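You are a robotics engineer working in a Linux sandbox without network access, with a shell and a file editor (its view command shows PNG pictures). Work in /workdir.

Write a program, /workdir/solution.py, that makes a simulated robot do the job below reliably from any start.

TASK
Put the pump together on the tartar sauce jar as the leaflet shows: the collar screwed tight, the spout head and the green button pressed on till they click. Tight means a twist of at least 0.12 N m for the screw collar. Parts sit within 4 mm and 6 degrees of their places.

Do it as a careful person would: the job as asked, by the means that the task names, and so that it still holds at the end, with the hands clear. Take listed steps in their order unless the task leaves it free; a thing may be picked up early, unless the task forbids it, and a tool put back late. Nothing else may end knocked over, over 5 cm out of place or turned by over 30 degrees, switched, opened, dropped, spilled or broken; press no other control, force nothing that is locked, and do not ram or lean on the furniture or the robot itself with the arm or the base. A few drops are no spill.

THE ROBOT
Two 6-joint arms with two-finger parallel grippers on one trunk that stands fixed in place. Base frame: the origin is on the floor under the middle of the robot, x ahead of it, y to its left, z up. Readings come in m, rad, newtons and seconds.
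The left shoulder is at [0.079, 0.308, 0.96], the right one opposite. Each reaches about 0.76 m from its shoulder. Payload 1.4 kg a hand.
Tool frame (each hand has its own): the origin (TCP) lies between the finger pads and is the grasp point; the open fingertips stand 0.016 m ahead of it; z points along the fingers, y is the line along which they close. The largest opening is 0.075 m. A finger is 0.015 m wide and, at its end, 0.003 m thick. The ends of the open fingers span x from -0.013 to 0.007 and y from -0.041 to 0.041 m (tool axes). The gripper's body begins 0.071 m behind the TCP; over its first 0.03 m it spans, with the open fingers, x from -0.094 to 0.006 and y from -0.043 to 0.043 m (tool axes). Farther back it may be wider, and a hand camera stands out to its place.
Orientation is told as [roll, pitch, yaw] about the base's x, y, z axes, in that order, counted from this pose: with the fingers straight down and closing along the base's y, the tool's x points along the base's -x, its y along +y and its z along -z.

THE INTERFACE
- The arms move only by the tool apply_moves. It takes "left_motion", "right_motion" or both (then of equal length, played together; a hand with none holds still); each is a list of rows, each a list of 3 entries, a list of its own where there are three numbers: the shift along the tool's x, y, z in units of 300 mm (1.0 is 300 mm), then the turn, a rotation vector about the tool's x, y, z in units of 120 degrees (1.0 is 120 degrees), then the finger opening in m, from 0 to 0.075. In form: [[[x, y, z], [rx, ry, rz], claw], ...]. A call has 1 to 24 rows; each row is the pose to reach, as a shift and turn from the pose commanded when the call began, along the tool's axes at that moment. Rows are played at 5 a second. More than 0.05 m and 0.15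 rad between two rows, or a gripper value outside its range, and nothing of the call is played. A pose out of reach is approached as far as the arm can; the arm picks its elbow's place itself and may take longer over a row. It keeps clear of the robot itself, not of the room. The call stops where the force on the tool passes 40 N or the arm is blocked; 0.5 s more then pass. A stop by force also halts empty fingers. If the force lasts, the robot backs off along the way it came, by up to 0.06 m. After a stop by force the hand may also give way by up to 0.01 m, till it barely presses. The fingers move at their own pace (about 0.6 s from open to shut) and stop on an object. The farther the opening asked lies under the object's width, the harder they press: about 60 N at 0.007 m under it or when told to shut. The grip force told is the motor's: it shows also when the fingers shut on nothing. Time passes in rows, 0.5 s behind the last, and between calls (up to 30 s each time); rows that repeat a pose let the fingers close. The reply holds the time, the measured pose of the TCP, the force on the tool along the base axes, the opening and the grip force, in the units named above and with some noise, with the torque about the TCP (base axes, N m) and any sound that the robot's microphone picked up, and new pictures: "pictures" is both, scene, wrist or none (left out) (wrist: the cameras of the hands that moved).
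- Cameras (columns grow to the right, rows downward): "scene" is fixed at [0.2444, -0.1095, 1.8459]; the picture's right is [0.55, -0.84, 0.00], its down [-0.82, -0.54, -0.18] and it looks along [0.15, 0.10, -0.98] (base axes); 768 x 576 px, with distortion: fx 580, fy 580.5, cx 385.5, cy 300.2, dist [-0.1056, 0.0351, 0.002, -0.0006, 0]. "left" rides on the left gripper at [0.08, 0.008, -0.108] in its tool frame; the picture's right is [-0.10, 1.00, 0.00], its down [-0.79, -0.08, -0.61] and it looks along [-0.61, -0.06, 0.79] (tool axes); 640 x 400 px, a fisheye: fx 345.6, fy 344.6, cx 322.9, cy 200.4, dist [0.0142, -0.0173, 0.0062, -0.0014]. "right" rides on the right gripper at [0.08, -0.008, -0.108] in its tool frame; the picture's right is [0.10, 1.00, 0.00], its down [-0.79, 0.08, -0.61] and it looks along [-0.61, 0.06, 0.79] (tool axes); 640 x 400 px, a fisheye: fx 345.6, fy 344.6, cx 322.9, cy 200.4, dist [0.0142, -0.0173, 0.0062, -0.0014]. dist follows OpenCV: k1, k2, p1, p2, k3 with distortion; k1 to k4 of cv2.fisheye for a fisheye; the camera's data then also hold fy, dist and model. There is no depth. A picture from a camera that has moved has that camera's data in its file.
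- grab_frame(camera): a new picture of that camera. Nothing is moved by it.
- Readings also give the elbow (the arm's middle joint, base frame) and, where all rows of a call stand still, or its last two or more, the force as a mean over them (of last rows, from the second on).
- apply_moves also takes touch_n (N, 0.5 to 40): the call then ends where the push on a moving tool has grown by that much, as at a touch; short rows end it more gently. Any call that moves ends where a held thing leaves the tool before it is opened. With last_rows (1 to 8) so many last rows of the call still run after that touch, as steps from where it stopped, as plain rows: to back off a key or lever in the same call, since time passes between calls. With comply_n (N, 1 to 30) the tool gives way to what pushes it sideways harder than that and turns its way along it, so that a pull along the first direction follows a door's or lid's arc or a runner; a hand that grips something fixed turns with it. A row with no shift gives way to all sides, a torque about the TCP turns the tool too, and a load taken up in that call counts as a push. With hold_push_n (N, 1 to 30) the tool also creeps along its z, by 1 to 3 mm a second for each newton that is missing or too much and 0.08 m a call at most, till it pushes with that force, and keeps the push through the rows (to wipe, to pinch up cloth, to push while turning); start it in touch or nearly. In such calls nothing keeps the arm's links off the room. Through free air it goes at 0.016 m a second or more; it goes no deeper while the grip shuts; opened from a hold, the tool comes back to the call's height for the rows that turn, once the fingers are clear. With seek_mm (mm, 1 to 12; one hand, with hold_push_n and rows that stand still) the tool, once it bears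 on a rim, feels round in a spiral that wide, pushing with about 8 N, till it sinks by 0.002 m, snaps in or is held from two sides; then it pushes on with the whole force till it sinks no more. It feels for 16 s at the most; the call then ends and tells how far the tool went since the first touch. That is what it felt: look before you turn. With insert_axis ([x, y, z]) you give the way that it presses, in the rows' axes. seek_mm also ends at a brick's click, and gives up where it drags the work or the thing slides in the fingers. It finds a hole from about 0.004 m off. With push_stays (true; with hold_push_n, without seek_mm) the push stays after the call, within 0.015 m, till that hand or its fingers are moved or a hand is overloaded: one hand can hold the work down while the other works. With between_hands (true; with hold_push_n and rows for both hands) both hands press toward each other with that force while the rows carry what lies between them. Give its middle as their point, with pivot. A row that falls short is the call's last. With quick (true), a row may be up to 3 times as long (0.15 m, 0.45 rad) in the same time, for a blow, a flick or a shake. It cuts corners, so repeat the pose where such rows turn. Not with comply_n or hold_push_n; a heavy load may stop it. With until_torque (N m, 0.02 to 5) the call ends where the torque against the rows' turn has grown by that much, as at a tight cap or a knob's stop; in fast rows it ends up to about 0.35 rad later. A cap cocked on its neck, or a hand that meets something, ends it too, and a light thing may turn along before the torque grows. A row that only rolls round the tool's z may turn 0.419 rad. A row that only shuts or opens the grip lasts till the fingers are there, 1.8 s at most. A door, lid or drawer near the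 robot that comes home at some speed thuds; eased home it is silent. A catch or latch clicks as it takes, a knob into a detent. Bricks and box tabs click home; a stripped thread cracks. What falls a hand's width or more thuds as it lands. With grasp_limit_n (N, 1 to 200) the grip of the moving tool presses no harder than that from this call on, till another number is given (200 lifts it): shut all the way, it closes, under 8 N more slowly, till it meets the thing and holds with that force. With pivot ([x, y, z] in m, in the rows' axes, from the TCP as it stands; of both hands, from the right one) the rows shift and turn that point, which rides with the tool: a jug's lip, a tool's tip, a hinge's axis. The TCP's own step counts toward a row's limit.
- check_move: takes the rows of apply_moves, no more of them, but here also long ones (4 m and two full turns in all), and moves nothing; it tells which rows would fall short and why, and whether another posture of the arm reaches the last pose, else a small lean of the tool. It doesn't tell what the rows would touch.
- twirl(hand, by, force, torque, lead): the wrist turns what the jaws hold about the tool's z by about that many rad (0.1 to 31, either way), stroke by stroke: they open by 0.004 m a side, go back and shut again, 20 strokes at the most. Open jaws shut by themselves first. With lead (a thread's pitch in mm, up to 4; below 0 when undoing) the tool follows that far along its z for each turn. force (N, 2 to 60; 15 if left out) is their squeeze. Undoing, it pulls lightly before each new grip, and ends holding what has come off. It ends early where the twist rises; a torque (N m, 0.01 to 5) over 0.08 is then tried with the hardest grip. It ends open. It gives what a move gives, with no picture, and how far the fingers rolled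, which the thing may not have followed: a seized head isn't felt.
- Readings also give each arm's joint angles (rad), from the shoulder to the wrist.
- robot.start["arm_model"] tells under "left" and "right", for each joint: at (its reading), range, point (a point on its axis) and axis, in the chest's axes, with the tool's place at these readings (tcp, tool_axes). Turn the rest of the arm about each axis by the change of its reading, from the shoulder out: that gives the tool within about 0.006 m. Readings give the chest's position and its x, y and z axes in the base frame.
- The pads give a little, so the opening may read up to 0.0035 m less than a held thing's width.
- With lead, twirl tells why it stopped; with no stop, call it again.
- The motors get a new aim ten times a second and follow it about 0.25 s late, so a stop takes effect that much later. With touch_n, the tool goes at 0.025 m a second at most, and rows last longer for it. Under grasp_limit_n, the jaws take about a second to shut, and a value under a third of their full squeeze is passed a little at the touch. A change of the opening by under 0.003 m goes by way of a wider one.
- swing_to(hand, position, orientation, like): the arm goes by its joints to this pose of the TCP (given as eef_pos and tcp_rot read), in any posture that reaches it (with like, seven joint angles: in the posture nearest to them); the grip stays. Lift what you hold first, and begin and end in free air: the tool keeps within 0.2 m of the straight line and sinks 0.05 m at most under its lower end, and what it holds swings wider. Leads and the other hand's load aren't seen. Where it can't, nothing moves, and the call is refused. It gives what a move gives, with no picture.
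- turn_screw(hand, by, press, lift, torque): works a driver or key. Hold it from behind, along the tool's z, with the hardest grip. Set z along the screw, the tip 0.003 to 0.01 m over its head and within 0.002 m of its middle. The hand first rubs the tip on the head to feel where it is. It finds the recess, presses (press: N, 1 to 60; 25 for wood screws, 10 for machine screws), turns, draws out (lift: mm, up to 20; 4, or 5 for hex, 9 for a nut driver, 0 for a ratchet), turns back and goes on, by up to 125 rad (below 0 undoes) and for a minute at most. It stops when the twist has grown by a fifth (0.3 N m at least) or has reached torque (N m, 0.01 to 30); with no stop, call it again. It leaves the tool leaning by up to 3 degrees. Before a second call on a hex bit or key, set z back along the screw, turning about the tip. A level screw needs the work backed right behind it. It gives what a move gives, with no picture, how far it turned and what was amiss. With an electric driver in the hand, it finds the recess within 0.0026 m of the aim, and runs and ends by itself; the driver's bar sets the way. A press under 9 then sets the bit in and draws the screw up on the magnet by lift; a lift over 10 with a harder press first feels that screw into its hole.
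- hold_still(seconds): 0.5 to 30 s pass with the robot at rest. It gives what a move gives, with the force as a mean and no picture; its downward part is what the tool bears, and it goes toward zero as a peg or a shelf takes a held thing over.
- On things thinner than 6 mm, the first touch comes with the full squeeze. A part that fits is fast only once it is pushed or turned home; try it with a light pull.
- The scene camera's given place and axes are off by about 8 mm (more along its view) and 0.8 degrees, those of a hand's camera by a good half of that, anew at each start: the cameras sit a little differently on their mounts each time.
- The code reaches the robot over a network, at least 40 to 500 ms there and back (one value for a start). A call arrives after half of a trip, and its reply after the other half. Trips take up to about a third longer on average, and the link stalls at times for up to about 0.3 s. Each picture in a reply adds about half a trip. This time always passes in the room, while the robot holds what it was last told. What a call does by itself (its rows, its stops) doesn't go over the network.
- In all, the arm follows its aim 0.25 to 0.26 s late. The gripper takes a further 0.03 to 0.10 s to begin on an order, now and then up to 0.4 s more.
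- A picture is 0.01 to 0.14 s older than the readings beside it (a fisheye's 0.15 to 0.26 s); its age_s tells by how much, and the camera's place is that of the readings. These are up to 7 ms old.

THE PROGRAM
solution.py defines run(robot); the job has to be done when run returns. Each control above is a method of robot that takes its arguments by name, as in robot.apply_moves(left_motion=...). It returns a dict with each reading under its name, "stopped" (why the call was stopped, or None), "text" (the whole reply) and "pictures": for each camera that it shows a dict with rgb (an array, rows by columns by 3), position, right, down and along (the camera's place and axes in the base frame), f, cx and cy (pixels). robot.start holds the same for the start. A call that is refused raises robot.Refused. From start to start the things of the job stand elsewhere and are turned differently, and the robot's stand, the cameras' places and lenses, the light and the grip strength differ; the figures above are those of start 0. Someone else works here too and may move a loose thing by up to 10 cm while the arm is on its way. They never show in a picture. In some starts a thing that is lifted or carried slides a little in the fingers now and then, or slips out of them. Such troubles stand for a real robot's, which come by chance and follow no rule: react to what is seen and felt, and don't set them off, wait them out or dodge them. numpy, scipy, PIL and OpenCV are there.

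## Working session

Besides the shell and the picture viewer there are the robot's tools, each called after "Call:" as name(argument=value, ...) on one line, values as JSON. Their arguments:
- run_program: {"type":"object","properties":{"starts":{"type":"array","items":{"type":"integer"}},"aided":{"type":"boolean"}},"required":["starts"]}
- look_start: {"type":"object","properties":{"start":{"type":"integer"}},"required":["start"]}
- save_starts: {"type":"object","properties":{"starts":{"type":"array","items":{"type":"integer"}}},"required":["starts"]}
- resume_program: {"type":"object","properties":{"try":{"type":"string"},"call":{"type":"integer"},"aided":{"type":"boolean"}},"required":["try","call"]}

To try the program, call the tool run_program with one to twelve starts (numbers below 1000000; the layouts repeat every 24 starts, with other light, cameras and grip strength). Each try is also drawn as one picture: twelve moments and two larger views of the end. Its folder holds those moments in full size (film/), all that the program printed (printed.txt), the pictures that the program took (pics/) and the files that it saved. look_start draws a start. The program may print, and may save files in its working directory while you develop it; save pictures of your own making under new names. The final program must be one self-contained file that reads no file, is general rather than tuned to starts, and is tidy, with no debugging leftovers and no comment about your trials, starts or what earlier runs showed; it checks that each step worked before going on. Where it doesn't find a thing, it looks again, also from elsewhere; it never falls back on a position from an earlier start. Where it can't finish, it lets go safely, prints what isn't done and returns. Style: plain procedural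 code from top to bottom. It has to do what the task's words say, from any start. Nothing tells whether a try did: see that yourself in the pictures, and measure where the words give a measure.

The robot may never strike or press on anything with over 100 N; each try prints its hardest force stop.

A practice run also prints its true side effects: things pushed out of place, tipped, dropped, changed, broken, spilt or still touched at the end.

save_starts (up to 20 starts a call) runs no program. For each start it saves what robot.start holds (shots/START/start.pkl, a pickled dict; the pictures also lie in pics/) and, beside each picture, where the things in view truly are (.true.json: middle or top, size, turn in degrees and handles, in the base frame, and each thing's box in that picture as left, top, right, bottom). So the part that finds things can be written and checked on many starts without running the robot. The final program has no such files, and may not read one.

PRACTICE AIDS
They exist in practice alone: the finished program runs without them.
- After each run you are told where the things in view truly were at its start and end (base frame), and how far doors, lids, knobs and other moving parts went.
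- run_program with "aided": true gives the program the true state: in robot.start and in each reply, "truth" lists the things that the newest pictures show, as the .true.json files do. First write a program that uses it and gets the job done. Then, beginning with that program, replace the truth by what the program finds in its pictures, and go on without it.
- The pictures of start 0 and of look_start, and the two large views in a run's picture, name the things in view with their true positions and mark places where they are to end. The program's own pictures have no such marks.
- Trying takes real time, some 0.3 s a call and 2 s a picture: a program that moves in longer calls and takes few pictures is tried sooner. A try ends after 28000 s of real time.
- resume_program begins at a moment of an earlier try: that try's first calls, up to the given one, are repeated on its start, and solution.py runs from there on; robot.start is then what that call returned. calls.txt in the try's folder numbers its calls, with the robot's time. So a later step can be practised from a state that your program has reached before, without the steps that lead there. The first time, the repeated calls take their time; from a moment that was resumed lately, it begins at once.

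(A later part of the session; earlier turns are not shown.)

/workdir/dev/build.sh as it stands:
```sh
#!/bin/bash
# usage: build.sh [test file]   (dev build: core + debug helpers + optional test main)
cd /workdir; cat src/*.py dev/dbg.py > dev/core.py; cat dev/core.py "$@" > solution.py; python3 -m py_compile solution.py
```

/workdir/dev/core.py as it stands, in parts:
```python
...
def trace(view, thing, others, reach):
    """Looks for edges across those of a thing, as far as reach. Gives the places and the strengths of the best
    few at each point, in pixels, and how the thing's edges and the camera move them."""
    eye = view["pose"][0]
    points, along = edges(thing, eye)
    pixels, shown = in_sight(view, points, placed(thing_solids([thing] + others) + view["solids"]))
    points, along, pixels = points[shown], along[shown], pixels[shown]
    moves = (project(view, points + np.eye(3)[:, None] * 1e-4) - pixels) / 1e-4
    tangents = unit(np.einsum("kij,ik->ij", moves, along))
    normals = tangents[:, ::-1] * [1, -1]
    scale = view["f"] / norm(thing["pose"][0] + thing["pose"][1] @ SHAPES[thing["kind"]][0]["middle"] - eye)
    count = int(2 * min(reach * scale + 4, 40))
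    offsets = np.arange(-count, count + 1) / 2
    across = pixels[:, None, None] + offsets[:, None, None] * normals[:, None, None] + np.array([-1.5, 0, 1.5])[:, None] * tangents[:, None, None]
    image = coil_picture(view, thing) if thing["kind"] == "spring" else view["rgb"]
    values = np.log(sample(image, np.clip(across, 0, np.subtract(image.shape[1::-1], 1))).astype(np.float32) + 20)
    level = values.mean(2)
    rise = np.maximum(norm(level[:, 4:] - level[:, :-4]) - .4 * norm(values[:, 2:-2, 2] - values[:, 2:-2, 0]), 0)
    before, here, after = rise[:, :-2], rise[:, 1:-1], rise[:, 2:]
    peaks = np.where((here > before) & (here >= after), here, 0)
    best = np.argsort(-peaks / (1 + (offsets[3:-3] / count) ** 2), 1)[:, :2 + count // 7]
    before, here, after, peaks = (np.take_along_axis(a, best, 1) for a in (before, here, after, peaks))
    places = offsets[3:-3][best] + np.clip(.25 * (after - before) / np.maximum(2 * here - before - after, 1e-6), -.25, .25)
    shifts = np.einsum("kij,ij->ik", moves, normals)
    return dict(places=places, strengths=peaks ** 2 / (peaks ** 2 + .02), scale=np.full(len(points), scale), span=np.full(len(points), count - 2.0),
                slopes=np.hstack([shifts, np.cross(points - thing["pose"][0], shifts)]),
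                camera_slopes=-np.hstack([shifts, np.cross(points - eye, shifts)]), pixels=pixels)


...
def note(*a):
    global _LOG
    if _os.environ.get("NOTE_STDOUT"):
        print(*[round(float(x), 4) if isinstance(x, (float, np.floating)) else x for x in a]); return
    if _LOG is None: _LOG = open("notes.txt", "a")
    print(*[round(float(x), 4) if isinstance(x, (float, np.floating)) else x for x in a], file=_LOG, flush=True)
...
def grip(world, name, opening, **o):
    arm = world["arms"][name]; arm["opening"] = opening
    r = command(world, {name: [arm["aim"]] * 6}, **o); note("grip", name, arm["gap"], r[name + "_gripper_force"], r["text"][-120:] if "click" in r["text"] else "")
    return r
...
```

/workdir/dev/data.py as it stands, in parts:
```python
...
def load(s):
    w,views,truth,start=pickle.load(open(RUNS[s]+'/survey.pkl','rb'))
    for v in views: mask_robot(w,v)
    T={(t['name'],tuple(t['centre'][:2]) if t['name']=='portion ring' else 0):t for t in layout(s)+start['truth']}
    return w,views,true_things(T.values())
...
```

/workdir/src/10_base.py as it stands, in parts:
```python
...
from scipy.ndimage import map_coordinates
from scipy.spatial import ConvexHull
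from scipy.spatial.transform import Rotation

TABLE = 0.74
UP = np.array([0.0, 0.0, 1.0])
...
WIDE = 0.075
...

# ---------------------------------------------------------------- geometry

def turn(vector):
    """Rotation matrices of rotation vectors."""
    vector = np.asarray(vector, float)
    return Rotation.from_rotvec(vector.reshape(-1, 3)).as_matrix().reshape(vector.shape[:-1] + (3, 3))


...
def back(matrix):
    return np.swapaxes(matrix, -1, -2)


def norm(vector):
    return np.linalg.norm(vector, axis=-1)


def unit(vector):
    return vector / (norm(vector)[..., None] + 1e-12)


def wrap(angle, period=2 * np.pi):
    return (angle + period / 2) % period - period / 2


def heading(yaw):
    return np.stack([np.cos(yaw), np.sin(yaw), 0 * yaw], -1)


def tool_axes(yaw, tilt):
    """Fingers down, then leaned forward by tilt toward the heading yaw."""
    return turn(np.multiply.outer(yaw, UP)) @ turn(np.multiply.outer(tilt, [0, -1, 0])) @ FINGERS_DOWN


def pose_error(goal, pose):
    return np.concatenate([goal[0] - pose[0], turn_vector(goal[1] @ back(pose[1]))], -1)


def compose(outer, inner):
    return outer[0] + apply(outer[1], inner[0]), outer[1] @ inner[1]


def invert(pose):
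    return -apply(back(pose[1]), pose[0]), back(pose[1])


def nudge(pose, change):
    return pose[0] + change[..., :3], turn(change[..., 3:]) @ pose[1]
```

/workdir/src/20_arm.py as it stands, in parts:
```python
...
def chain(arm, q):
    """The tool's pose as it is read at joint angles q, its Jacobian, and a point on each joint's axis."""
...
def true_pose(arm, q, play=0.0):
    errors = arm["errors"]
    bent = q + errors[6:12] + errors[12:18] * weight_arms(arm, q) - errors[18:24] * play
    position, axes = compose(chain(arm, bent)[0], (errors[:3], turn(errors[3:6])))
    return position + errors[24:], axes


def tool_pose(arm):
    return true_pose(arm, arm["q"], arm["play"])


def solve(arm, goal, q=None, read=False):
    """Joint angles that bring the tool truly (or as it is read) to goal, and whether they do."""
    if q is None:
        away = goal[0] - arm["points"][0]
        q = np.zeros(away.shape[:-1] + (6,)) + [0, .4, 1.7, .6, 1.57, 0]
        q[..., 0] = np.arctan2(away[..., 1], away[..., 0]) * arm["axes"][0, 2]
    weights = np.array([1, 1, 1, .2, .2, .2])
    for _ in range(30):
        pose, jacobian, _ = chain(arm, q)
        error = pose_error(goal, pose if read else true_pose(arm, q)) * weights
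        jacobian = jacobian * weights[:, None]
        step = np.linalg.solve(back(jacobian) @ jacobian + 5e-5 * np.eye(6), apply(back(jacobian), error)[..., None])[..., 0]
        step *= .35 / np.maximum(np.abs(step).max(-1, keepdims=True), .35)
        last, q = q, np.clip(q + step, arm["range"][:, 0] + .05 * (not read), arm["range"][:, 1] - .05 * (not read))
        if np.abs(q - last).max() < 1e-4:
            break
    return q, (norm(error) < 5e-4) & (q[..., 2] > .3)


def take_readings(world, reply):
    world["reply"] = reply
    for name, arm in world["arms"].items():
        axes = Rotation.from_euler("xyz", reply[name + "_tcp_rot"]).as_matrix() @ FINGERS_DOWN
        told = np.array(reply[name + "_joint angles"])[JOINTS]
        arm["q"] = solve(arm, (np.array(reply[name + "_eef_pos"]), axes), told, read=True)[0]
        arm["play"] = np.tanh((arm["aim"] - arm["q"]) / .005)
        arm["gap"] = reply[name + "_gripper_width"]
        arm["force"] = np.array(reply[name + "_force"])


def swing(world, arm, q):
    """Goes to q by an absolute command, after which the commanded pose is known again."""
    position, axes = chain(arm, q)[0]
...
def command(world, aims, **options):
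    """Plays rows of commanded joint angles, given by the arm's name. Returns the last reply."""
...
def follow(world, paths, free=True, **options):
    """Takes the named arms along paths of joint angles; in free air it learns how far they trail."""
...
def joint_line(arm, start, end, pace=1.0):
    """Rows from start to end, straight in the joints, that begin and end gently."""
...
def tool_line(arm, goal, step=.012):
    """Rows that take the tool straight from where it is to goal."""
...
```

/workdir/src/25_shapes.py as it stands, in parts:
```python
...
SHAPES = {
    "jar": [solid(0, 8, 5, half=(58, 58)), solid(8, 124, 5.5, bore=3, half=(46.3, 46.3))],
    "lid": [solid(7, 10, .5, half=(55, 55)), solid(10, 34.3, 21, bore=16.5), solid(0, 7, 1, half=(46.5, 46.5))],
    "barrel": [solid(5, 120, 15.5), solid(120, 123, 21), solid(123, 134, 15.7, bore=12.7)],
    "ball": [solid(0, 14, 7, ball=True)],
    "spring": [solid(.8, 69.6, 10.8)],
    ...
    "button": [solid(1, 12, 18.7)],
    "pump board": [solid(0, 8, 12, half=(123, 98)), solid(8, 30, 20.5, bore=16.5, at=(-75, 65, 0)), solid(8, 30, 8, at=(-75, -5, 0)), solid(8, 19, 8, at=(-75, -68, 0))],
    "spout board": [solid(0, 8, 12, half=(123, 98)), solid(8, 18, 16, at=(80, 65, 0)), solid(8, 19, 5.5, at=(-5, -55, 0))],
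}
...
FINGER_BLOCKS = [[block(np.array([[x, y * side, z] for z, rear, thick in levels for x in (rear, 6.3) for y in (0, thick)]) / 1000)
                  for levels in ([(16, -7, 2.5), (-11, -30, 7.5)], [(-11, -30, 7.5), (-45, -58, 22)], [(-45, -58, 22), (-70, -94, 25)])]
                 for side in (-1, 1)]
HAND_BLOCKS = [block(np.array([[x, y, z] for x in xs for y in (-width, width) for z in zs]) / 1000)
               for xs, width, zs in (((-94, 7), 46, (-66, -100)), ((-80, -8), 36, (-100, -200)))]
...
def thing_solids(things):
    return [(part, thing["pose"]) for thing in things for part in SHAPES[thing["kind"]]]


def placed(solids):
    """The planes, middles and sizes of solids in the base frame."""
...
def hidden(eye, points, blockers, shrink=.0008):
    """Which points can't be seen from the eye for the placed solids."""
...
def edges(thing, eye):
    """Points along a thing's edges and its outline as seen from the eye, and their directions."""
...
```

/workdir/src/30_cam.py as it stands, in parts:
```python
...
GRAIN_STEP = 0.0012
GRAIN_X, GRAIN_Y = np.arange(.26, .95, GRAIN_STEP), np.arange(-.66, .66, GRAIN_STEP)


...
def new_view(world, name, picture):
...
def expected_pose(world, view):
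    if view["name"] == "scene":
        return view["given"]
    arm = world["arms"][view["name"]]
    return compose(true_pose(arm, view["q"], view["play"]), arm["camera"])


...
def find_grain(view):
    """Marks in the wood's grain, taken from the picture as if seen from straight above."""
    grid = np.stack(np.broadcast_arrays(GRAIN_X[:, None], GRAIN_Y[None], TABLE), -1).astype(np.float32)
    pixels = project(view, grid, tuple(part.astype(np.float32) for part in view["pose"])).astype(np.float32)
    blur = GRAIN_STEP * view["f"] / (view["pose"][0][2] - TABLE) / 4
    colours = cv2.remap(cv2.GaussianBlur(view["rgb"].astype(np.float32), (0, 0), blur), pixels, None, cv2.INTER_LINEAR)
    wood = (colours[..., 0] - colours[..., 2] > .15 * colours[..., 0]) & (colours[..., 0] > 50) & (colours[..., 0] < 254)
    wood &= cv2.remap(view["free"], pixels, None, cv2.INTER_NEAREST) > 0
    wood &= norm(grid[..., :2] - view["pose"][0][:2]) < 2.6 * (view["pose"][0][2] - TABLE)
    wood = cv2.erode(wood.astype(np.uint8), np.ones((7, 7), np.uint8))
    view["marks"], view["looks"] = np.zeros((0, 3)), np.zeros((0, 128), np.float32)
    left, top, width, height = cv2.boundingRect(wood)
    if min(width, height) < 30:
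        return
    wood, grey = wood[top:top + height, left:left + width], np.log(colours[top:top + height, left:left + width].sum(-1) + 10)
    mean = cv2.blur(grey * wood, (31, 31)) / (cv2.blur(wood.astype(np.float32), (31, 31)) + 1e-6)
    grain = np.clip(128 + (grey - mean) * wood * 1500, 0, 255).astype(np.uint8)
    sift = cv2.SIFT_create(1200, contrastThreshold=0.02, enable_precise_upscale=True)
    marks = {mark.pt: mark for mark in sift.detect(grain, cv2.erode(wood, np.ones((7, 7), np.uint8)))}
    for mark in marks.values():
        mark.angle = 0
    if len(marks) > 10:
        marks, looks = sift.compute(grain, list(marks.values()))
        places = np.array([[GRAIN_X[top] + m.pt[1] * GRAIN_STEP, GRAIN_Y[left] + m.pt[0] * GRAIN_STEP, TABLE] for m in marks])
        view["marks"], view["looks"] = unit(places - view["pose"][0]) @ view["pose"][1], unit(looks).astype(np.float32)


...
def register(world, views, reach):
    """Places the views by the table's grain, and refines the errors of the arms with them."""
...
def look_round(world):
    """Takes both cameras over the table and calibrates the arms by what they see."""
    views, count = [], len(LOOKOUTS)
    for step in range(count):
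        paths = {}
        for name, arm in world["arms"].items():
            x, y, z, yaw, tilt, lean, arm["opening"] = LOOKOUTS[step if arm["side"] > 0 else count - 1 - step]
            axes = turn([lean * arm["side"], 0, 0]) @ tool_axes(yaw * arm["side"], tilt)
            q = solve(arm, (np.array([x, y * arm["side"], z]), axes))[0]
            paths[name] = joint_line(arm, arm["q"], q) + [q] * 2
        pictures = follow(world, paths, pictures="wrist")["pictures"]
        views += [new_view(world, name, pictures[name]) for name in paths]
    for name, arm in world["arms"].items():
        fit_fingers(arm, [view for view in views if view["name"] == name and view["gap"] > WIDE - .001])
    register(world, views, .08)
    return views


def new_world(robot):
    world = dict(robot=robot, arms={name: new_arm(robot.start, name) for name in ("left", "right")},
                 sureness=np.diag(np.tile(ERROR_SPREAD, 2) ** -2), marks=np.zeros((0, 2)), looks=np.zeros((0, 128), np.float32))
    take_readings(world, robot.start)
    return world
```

View /workdir/pics/s.png

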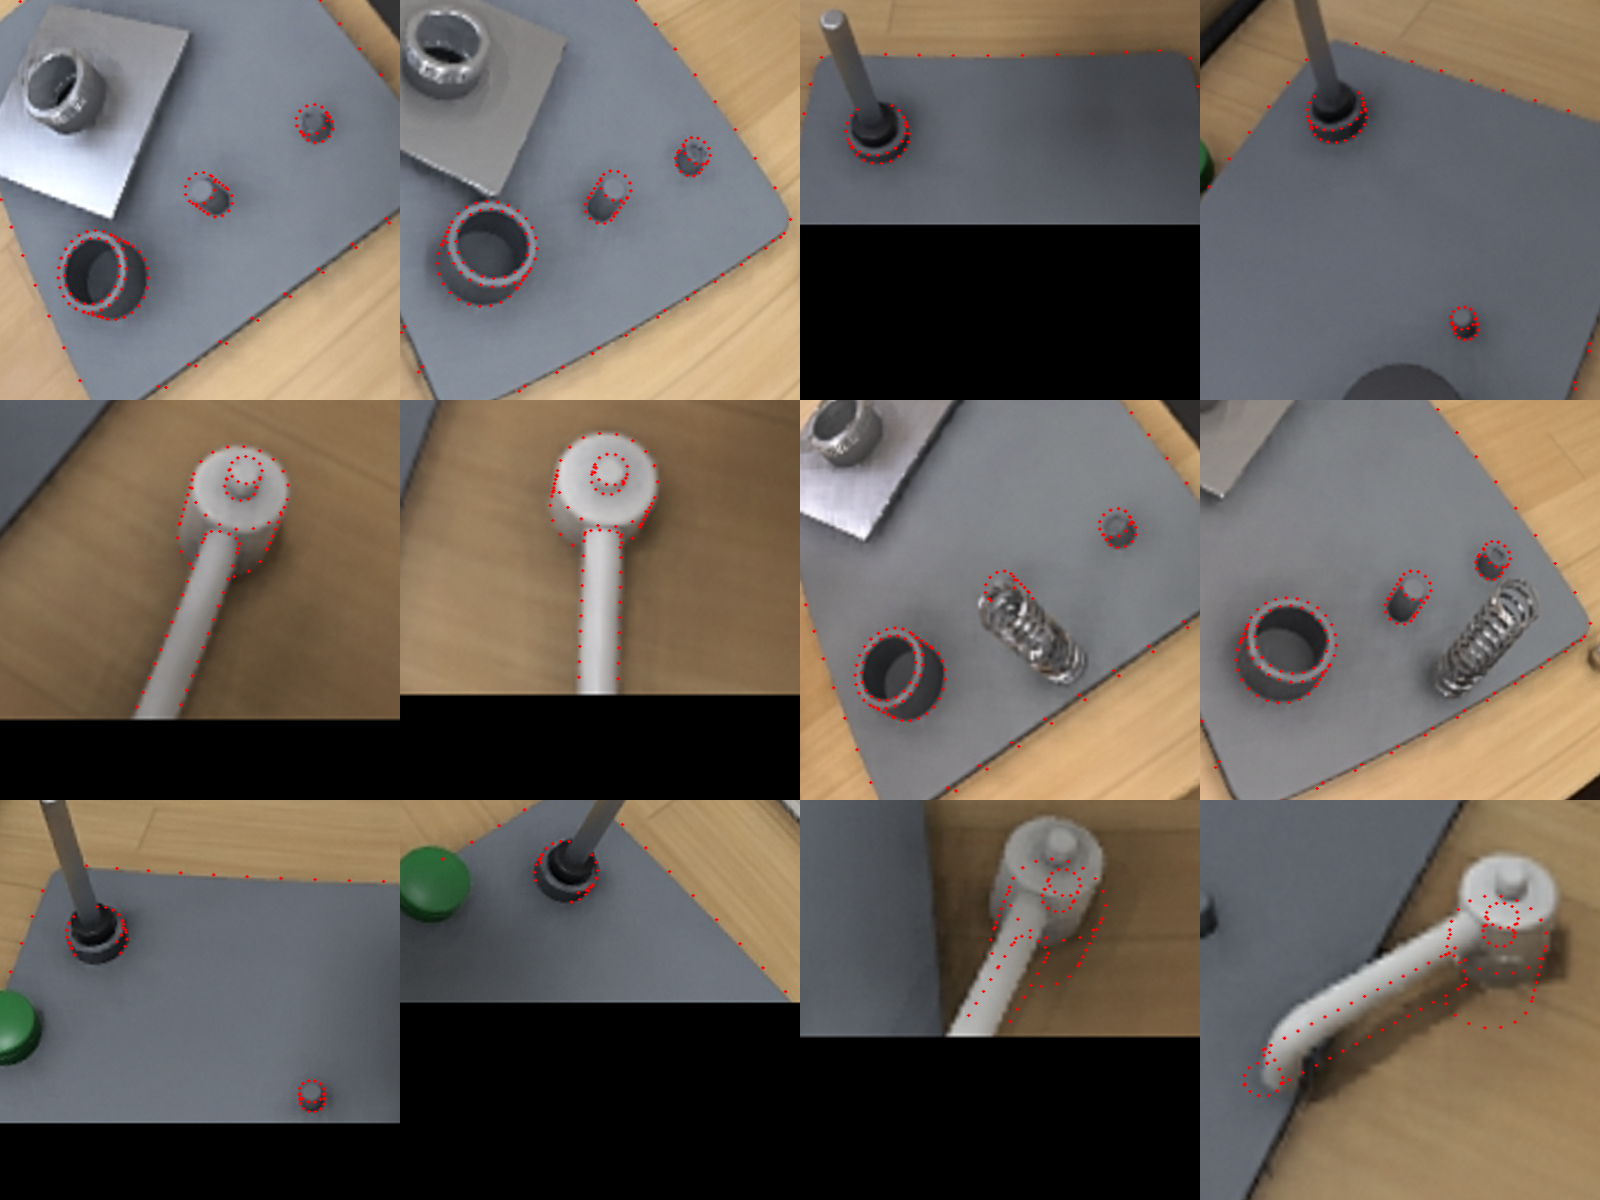

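```bash
cd /workdir; sed -i 's/solid(8, 30, 8, at=(-75, -5, 0)), solid(8, 19, 8, at=(-75, -68, 0))/solid(8, 30, 6, at=(-75, -5, 0)), solid(8, 18, 6, at=(-75, -68, 0))/; s/solid(8, 18, 16, at=(80, 65, 0)), solid(8, 19, 5.5,/solid(8, 18, 15.5, at=(80, 65, 0)), solid(8, 19, 5.3,/' src/25_shapes.py
python3 - <<'E'
s=open('src/10_base.py').read()
s=s.replace("from scipy.spatial import ConvexHull\n","from scipy.spatial import ConvexHull, cKDTree\n")
s=s.replace('''

# ---------------------------------------------------------------- geometry
''','''

class Setback(Exception):
    """A step that didn't go as meant; it may be tried again after a new look."""


# ---------------------------------------------------------------- geometry
''')
s=s.replace('''def nudge(pose, change):''','''def raised(pose, height):
    return pose[0] + np.multiply.outer(height, UP), pose[1]


def spot(pose, height):
    """The point at that height on a thing's own axis."""
    return pose[0] + pose[1][..., 2] * height


def yaw_of(axes):
    return np.arctan2(axes[..., 1, 0], axes[..., 0, 0])


def lean_of(axes):
    return np.arccos(np.clip(axes[..., 2, 2], -1, 1))


def nudge(pose, change):''')
open('src/10_base.py','w').write(s)
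s=open('src/20_arm.py').read()
s=s.replace('''        q[..., 0] = np.arctan2(away[..., 1], away[..., 0]) * arm["axes"][0, 2]
''','''        q[..., 0] = np.arctan2(away[..., 1], away[..., 0])
        q[..., 5] = np.clip(wrap(q[..., 0] - np.arctan2(-goal[1][..., 0, 1], goal[1][..., 1, 1])), -2, 2)
''')
s=s.replace('''        arm["force"] = np.array(reply[name + "_force"])
''','''        arm["force"] = np.array(reply[name + "_force"])
        if arm["held"]:
            arm["held"]["pose"] = compose(tool_pose(arm), arm["held"]["grasp"])
        world.setdefault("log", []).append((name, reply["t"], arm["q"], arm["aim"], arm["force"], np.array(reply[name + "_ft_torque"]), arm["gap"]))  #DBG
''')
open('src/20_arm.py','w').write(s)
s=open('src/30_cam.py').read()
s=s.replace('''GRAIN_X, GRAIN_Y = np.arange(.26, .95, GRAIN_STEP), np.arange(-.66, .66, GRAIN_STEP)
''','''WORKTOP = np.array([[.26, .95], [-.66, .66]])
''')
s=s.replace('''    grid = np.stack(np.broadcast_arrays(GRAIN_X[:, None], GRAIN_Y[None], TABLE), -1).astype(np.float32)
''','''    view["marks"], view["looks"], sight = np.zeros((0, 3)), np.zeros((0, 128), np.float32), 2.6 * (view["pose"][0][2] - TABLE)
    xs, ys = (np.arange(max(low, eye - sight), min(high, eye + sight), GRAIN_STEP) for (low, high), eye in zip(WORKTOP, view["pose"][0]))
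    if min(len(xs), len(ys)) < 30:
        return
    grid = np.stack(np.broadcast_arrays(xs[:, None], ys[None], TABLE), -1).astype(np.float32)
''')
s=s.replace('''< 2.6 * (view["pose"][0][2] - TABLE)
    wood = cv2''','''< sight
    wood = cv2''')
s=s.replace('''    view["marks"], view["looks"] = np.zeros((0, 3)), np.zeros((0, 128), np.float32)
    left,''','''    left,''')
s=s.replace("GRAIN_X[top]","xs[top]").replace("GRAIN_Y[left]","ys[left]")
s=s.replace("world = dict(robot=robot, arms=","world = dict(robot=robot, things=[], arms=")
open('src/30_cam.py','w').write(s)
E
cat > src/40_move.py <<'E'
# ---------------------------------------------------------------- moving among things

def skin(part, spacing, radius):
    """Balls (x, y, z, radius) that cover one of the hand's blocks."""
    corners = part["corners"].reshape(2, 2, 2, 3)
    counts = [int(norm(np.diff(corners, axis=k)).max() / spacing) + 2 for k in range(3)]
    grid = np.einsum("ai,bj,ck,ijkd->abcd", *(np.linspace([1, 0], [0, 1], count) for count in counts), corners)
    outside = np.ones(counts, bool)
    outside[1:-1, 1:-1, 1:-1] = False
    return np.c_[grid[outside], np.full(outside.sum(), radius)]


FINGER_SKINS = [np.vstack([skin(parts[0], .01, 0), skin(parts[1], .016, .001), skin(parts[2], .02, .003)]) for parts in FINGER_BLOCKS]
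HAND_SKIN = np.vstack([skin(HAND_BLOCKS[0], .02, .005), skin(HAND_BLOCKS[1], .03, .01), np.linspace([-.01, 0, -.135, .018], [.088, 0, -.116, .026], 6)])


def arm_balls(arm, q, gap, load=None):
    """Middles and radii of balls that cover the arm at joint angles q, with the thing that it carries."""
    balls = [HAND_SKIN] + [balls + [0, side * gap / 2, 0, 0] for side, balls in zip((-1, 1), FINGER_SKINS)]
    if load:
        balls.append(np.pad(edges(dict(load, pose=load["grasp"]), np.array([1.0, 0, 0]))[0], ((0, 0), (0, 1))))
    balls, (position, axes), joints = np.vstack(balls), true_pose(arm, q), chain(arm, q)[2]
    links = np.concatenate([np.linspace(joints[..., j, :], joints[..., j + 1, :], count, axis=-2) for j, count in ((1, 5), (2, 6), (3, 3))], -2)
    return np.concatenate([position[..., None, :] + balls[:, :3] @ back(axes), links], -2), np.r_[balls[:, 3], np.full(links.shape[-2], .055)]


def distance(things, points, sideways=0.0, within=.06):
    """How far points are from the things, as far as that is within the limit; sideways widens the things."""
    flat = points.reshape(-1, 3).astype(np.float32)
    far = np.full(len(flat), within, np.float32)
    for thing in things:
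        parts, (position, axes) = SHAPES[thing["kind"]], thing["pose"]
        size = max(norm(part["middle"] - parts[0]["middle"]) + part["size"] for part in parts) + within
        offsets = flat - (position + axes @ parts[0]["middle"]).astype(np.float32)
        near = np.flatnonzero(np.einsum("ij,ij->i", offsets, offsets) < size ** 2)
        for part in parts if len(near) else []:
            origin, turned = compose(thing["pose"], part["pose"])
            local = (flat[near] - origin) @ turned
            out = np.hypot(*np.maximum(np.abs(local[:, :2]) - part["half"][:2], 0).T) - part["radius"] - sideways
            over = np.maximum(part["low"] - local[:, 2], local[:, 2] - part["high"])
            far[near] = np.minimum(far[near], np.where((out > 0) & (over > 0), np.hypot(out, over), np.maximum(out, over)))
    return far.reshape(points.shape[:-1])


def room(things, balls, others=None):
    """How much room balls have to the table, to the leaflet behind the work, to the things and to other balls."""
    points, radii = balls
    height = points[..., 2] - TABLE
    far = np.minimum(np.minimum(height, .9 * (.735 + height / 2 - points[..., 0])), distance(things, points, .002, .09))
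    if others:
        apart, nearest = cKDTree(others[0].reshape(-1, 3)).query(points[..., ::-3, :], distance_upper_bound=.2)
        far[..., ::-3] = np.minimum(far[..., ::-3], apart - others[1][nearest % len(others[1])] - .015)
    return (far - radii).min(-1)


def other_arm(world, arm):
    return world["arms"]["right" if arm["side"] > 0 else "left"]


def present_balls(arm):
    return arm_balls(arm, arm["q"], arm["gap"], arm["held"])


def lying(world, *but):
    """The known things that no hand holds."""
    held = [arm["held"] for arm in world["arms"].values()]
    return [thing for thing in world["things"] if not any(thing is other for other in held + list(but))]


def check_hold(arm):
    """Raises a setback if what the hand carried has left its fingers."""
    if arm["held"] and arm["gap"] < arm["held"]["least gap"]:
        thing, arm["held"] = arm["held"], None
        thing["lost"] = True
        raise Setback(f"the {thing['kind']} slipped out of the fingers")


def go_along(world, arm, path, free=True, **options):
    reply = follow(world, {arm["name"]: path + path[-1:]}, free, **options)
    check_hold(arm)
    if reply["stopped"] and free:
        raise Setback(f"the {arm['name']} arm was stopped: {reply['stopped']}")
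    return reply


def go_straight(world, arm, goal, step=.012, free=True, **options):
    return go_along(world, arm, tool_line(arm, goal, step), free, **options)


def travel(world, arm, goal):
    """Takes the arm to the joint angles by the shortest of some ways that keeps clear of everything."""
    things, others, gap = lying(world), present_balls(other_arm(world, arm)), max(arm["gap"], arm["opening"])
    ends, picker = np.array([arm["q"], goal]), np.random.default_rng(1)
    end_room, end_places = room(things, arm_balls(arm, ends, gap, arm["held"]), others), true_pose(arm, ends)[0]
    vias = []
    for q, outward in zip(ends, heading(ends[:, 0])):
        shifts = np.array([rise * UP - draw * outward for rise, draw in ((.05, 0), (.1, .03), (.16, .07), (.02, .08), (.08, .16), (.22, .15))])
        position, axes = true_pose(arm, q)
        high = np.array([q[0], -.1, 1.5, .9, 1.57, q[5]])
        vias.append([q, *solve(arm, (position + shifts, axes), np.tile(q, (len(shifts), 1)))[0], (q + high) / 2, high])
    ways = [np.array([ends[0], first, second, ends[1]]) for first in vias[0] for second in vias[1]]
    ways.sort(key=lambda way: np.abs(np.diff(way, axis=0) * [1.5, 1.5, 1.2, .7, .6, .4]).max(1).sum() + .1 * np.diff(way, axis=0).any(1).sum())
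    best = -np.inf, None
    for count in range(len(ways) + 60):
        way = ways[count] if count < len(ways) else best[1] + picker.normal(size=(4, 6)) * [[0], [.15], [.15], [0]]
        way[1:3] = np.clip(way[1:3], np.minimum(arm["range"][:, 0] + .05, ends.min(0)), np.maximum(arm["range"][:, 1] - .05, ends.max(0)))
        path = [q for first, second in zip(way, way[1:]) if (first != second).any() for q in joint_line(arm, first, second)] or [goal]
        steps = np.vstack([path, (np.array(path[1:] + path[-1:]) + path) / 2])
        away = norm(true_pose(arm, steps)[0][:, None] - end_places)
        need = np.minimum((end_room - .002 + .2 * away).min(1), .025)
        spare = (room(things, arm_balls(arm, steps, gap, arm["held"]), others) - need).min()
        best = max(best, (spare, way, path), key=lambda found: found[0])
        if spare >= 0:
            break
    note("travel", arm["name"], count, "spare", best[0], "ends", end_room * 1e3, "rows", len(best[2]))  #DBG
    if best[0] < -.012:
        raise Setback(f"no free way for the {arm['name']} arm")
    go_along(world, arm, best[2])


def rest_angles(arm):
    return solve(arm, (np.array([.2, .5 * arm["side"], 1.0]), tool_axes(.3 * arm["side"], .1)))[0]


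def park(world, arm):
    if np.abs(arm["q"] - rest_angles(arm)).max() > .1:
        travel(world, arm, rest_angles(arm))


def strain(q):
    """How awkward postures are: near full stretch or near the ends of the wrist's travel."""
    near_ends = [(.95 - q[..., 2]) / .4, (q[..., 2] - 2.5) / .3, (np.abs(q[..., 3]) - 1.3) / .2, (np.abs(q[..., 5]) - 1.6) / .3]
    return sum(np.maximum(excess, 0) ** 2 for excess in near_ends) + (q[..., 4] - 1.57) ** 2 + .15 * q[..., 5] ** 2


def ease(arm, poses, rises, gap, things, others=None):
    """What it costs the arm to bring the tool down to each of the poses through the rises; infinite where it can't."""
    position, axes = poses[0].reshape(-1, 3), poses[1].reshape(-1, 3, 3)
    cost, left, q = np.zeros(len(position)), np.flatnonzero(axes[:, 2, 2] < .2), None
    for rise in rises:
        if len(left):
            q, reached = solve(arm, (position[left] + rise * UP, axes[left]), q)
            left, q = left[reached], q[reached]
        if len(left):
            free = room(things, arm_balls(arm, q, gap), others)
            cost[left] = np.maximum(cost[left], strain(q) + (np.maximum(min(rise * .7, .015) - free, 0) / .006) ** 2)
            left, q = left[free > -.0005], q[free > -.0005]
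    cost[np.setdiff1d(np.arange(len(cost)), left)] = np.inf
    return cost.reshape(poses[0].shape[:-1])


def look(world, *arms):
    """Placed views from the cameras of these arms, which stand still for it."""
    pictures = command(world, {arm["name"]: [arm["aim"]] for arm in arms}, pictures="wrist")["pictures"]
    for arm in arms:
        check_hold(arm)
    views = [new_view(world, arm["name"], pictures[arm["name"]]) for arm in arms]
    register(world, views, .015)
    for view in views:  #DBG
        view["truth"] = world["reply"].get("truth")  #DBG
        world.setdefault("shots", []).append(view)  #DBG
        note("  look", view["name"], len(world["shots"]) - 1, "ties", view["ties"], pose_error(view["pose"], expected_pose(world, view)) * 1e3)  #DBG
    return views


def watch(world, arm, target, worker=None, drop=.0, slopes=(.2, .35, .5, .7)):
    """Brings the arm's camera to look at a point, from the side of the worker's line of sight if there is one.

    It leaves the worker room to go down by drop.
    """
    azimuth, slope, far = (a.ravel() for a in np.meshgrid(np.arange(-2.4, 2.41, .2), slopes, (.21, .24, .28)))
    lines = heading(azimuth) * np.cos(slope)[:, None] - UP * np.sin(slope)[:, None]
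    axes = tool_axes(azimuth, 1.15 - slope)
    poses, cost = (target - lines * far[:, None] - axes @ arm["camera"][0], axes), 8 * far + (slope - slopes[0])
    points, radii = present_balls(other_arm(world, arm))
    if worker:
        eye = compose(tool_pose(worker), worker["camera"])[0]
        cost += 3 * (heading(azimuth) @ unit((target - eye) * [1, 1, 0])) ** 2
    cost += ease(arm, raised(poses, -.02), [.02], WIDE, lying(world), (np.stack([points, points - UP * drop / 2, points - UP * drop]), radii + .01))
    blockers = placed(thing_solids([thing for thing in lying(world) if distance([thing], target) > .02]))
    for k in np.argsort(cost)[:min(30, np.isfinite(cost).sum())]:
        if not hidden(target - lines[k] * far[k], target[None], blockers)[0]:
            note("watch", arm["name"], azimuth[k], slope[k], far[k], cost[k])  #DBG
            arm["opening"] = WIDE
            travel(world, arm, solve(arm, (poses[0][k], poses[1][k]))[0])
            return True
    return False


E
cat > src/50_plan.py <<'E'
# ---------------------------------------------------------------- planning grips

PINCH = np.array([-.001, 0, .010])
YAWS, TILTS = np.meshgrid(np.arange(24) * np.pi / 12, np.radians([-75, -60, -45, -30, -15, 0, 8, 16, 23, 30, 36, 42, 55, 70, 85]), indexing="ij")
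# For each part: how high up it the fingertips reach, its width there, and the turn after which it looks the same.
GRIPS = {"lid": (.014, .042, np.pi / 2), "barrel": (.1245, .042, 0), "ball": (.001, .014, 0), "spring": (.050, .022, 0), "plunger": (.080, .0114, 0),
         "collar": (.008, .053, 0), "ring": (.0012, .026, 0), "spout": (.011, .0296, 2 * np.pi), "button": (.0015, .0374, 0)}


def grips(kind):
    """The tool's poses in a part's own frame at which it may be gripped, by yaw and tilt."""
    axes = tool_axes(YAWS, TILTS)
    height = GRIPS[kind][0] + .006 * np.cos(TILTS) + .007 * np.abs(np.sin(TILTS))
    return UP * height[..., None] - axes @ PINCH, axes


def same_turns(kind):
    """The turns about its axis that leave a part looking the same."""
    return np.arange(0, 2 * np.pi - .01, GRIPS[kind][2] or np.pi / 12)


def lift_height(thing):
    """How far a hand is raised to be clear of the thing that it would grip."""
    return .055 if thing["kind"] in ("spring", "plunger", "lid", "collar", "spout") else .045


def pick_costs(world, arm, thing, things):
    width, poses = GRIPS[thing["kind"]][1], compose(thing["pose"], grips(thing["kind"]))
    cost = ease(arm, poses, (0, .015, lift_height(thing)), min(width + .014, WIDE), things + [thing]) + (TILTS - .15) ** 2 * 2
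    if thing["kind"] == "spout":
        cost[np.abs(np.sin(YAWS)) > .3] = np.inf
    return cost + 40 * poses[1][..., 2, 1] ** 2


def place_costs(arm, kind, place, rise, things):
    """The cost of each grip for setting a part down at the place, turned as suits it best."""
    cost = ease(arm, compose(place, grips(kind)), (0, rise / 2, rise), GRIPS[kind][1] + .008, things)
    return np.min([np.roll(cost, -int(round(angle / np.pi * 12)), 0) for angle in same_turns(kind)], 0)


def plan_grip(world, thing, place, rise, things=None):
    """The cost, the arm and the grip that suit best for taking a thing to the place from rise above it."""
    things, best = lying(world, thing) if things is None else things, (np.inf, None, None)
    for arm in world["arms"].values():
        if norm(thing["pose"][0][:2] - arm["points"][0][:2]) < .74:
            cost = pick_costs(world, arm, thing, things)
            if place and np.isfinite(cost).any():
                cost = cost + place_costs(arm, thing["kind"], place, rise, things)
            k = np.unravel_index(cost.argmin(), cost.shape)
            if cost[k] < best[0]:
                best = cost[k], arm, tuple(part[k] for part in grips(thing["kind"]))
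                world["dbg"] = np.degrees([YAWS[k], TILTS[k]])  #DBG
    return best


def plan_place(world, arm, place, rise):
    """The place, turned as suits the arm best for setting down what it holds, or None if it can't."""
    thing = arm["held"]
    places = compose(place, (np.zeros(3), turn(np.multiply.outer(same_turns(thing["kind"]), UP))))
    places = np.broadcast_to(places[0], places[1].shape[:-1]), places[1]
    cost = ease(arm, raised(compose(places, invert(thing["grasp"])), .002), (0, rise / 2, rise), arm["gap"] + .008, lying(world))
    return (places[0][cost.argmin()], places[1][cost.argmin()]) if np.isfinite(cost.min()) else None


E
dev/build.sh; cd dev; cat > t_plan.py <<'E'
from data import *
import time,sys
for s in map(int,sys.argv[1:]):
    w,views,T=load(s);w['things']=T
    jar=[t for t in T if t['kind']=='jar'][0]
    J=(np.array([.40,-.02,.74]),jar['pose'][1])
    Z={'lid':(.117,.035),'barrel':(.031,.145),'ball':(.166,.025),'spring':(.12,.07),'plunger':(.12,.07),'collar':(.135,.11),'ring':(.166,.085),'spout':(.205,.045),'button':(.235,.035)}
    for t in T:
        if t['kind'] in Z:
            t0=time.time();c,a,g=plan_grip(w,t,raised(J,Z[t['kind']][0]),Z[t['kind']][1]);print(s,t['kind'],t['pose'][0],round(c,2),a and a['name'],w.get('dbg'),round(time.time()-t0,2))
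E
timeout 300 python3 t_plan.py 1 2
```

```text
1 lid [0.55 0.26 0.75] 0.87 left [315.  16.] 1.61
1 barrel [0.35 0.11 0.74] 0.28 right [285.  30.] 3.65
1 ball [ 0.31 -0.2   0.74] 0.63 right [105.  16.] 3.29
1 spring [ 0.35 -0.12  0.74] 0.81 right [240.  16.] 3.41
1 plunger [ 0.57 -0.21  0.75] 0.95 right [105.  23.] 3.38
1 ring [ 0.33 -0.01  0.74] 0.31 right [270.  16.] 3.24
1 ring [ 0.33 -0.26  0.74] 0.31 right [150.  16.] 3.33
1 collar [ 0.43 -0.33  0.75] 0.93 right [345.  23.] 2.27
1 spout [ 0.48 -0.44  0.74] inf None [345.  23.] 1.42
1 button [ 0.51 -0.14  0.74] 0.59 right [240.  23.] 2.26
2 lid [0.57 0.25 0.75] 0.91 left [285.  16.] 2.02
2 barrel [0.49 0.48 0.74] 0.3 left [ 0. 30.] 1.48
2 ball [0.56 0.14 0.74] 1.5 left [210.  42.] 1.74
2 spring [0.32 0.27 0.75] 0.91 left [120.  23.] 3.09
2 plunger [ 0.53 -0.11  0.75] 0.95 right [105.  23.] 3.39
2 ring [ 0.42 -0.34  0.74] 0.34 right [225.  23.] 2.35
2 ring [ 0.32 -0.12  0.75] 0.34 left [315.  23.] 3.81
2 collar [ 0.44 -0.12  0.75] 0.93 right [ 0. 23.] 3.52
2 spout [ 0.32 -0.02  0.74] 3.41 right [180. -15.] 4.36
2 button [ 0.28 -0.25  0.74] 0.7 left [315.  30.] 3.04
```

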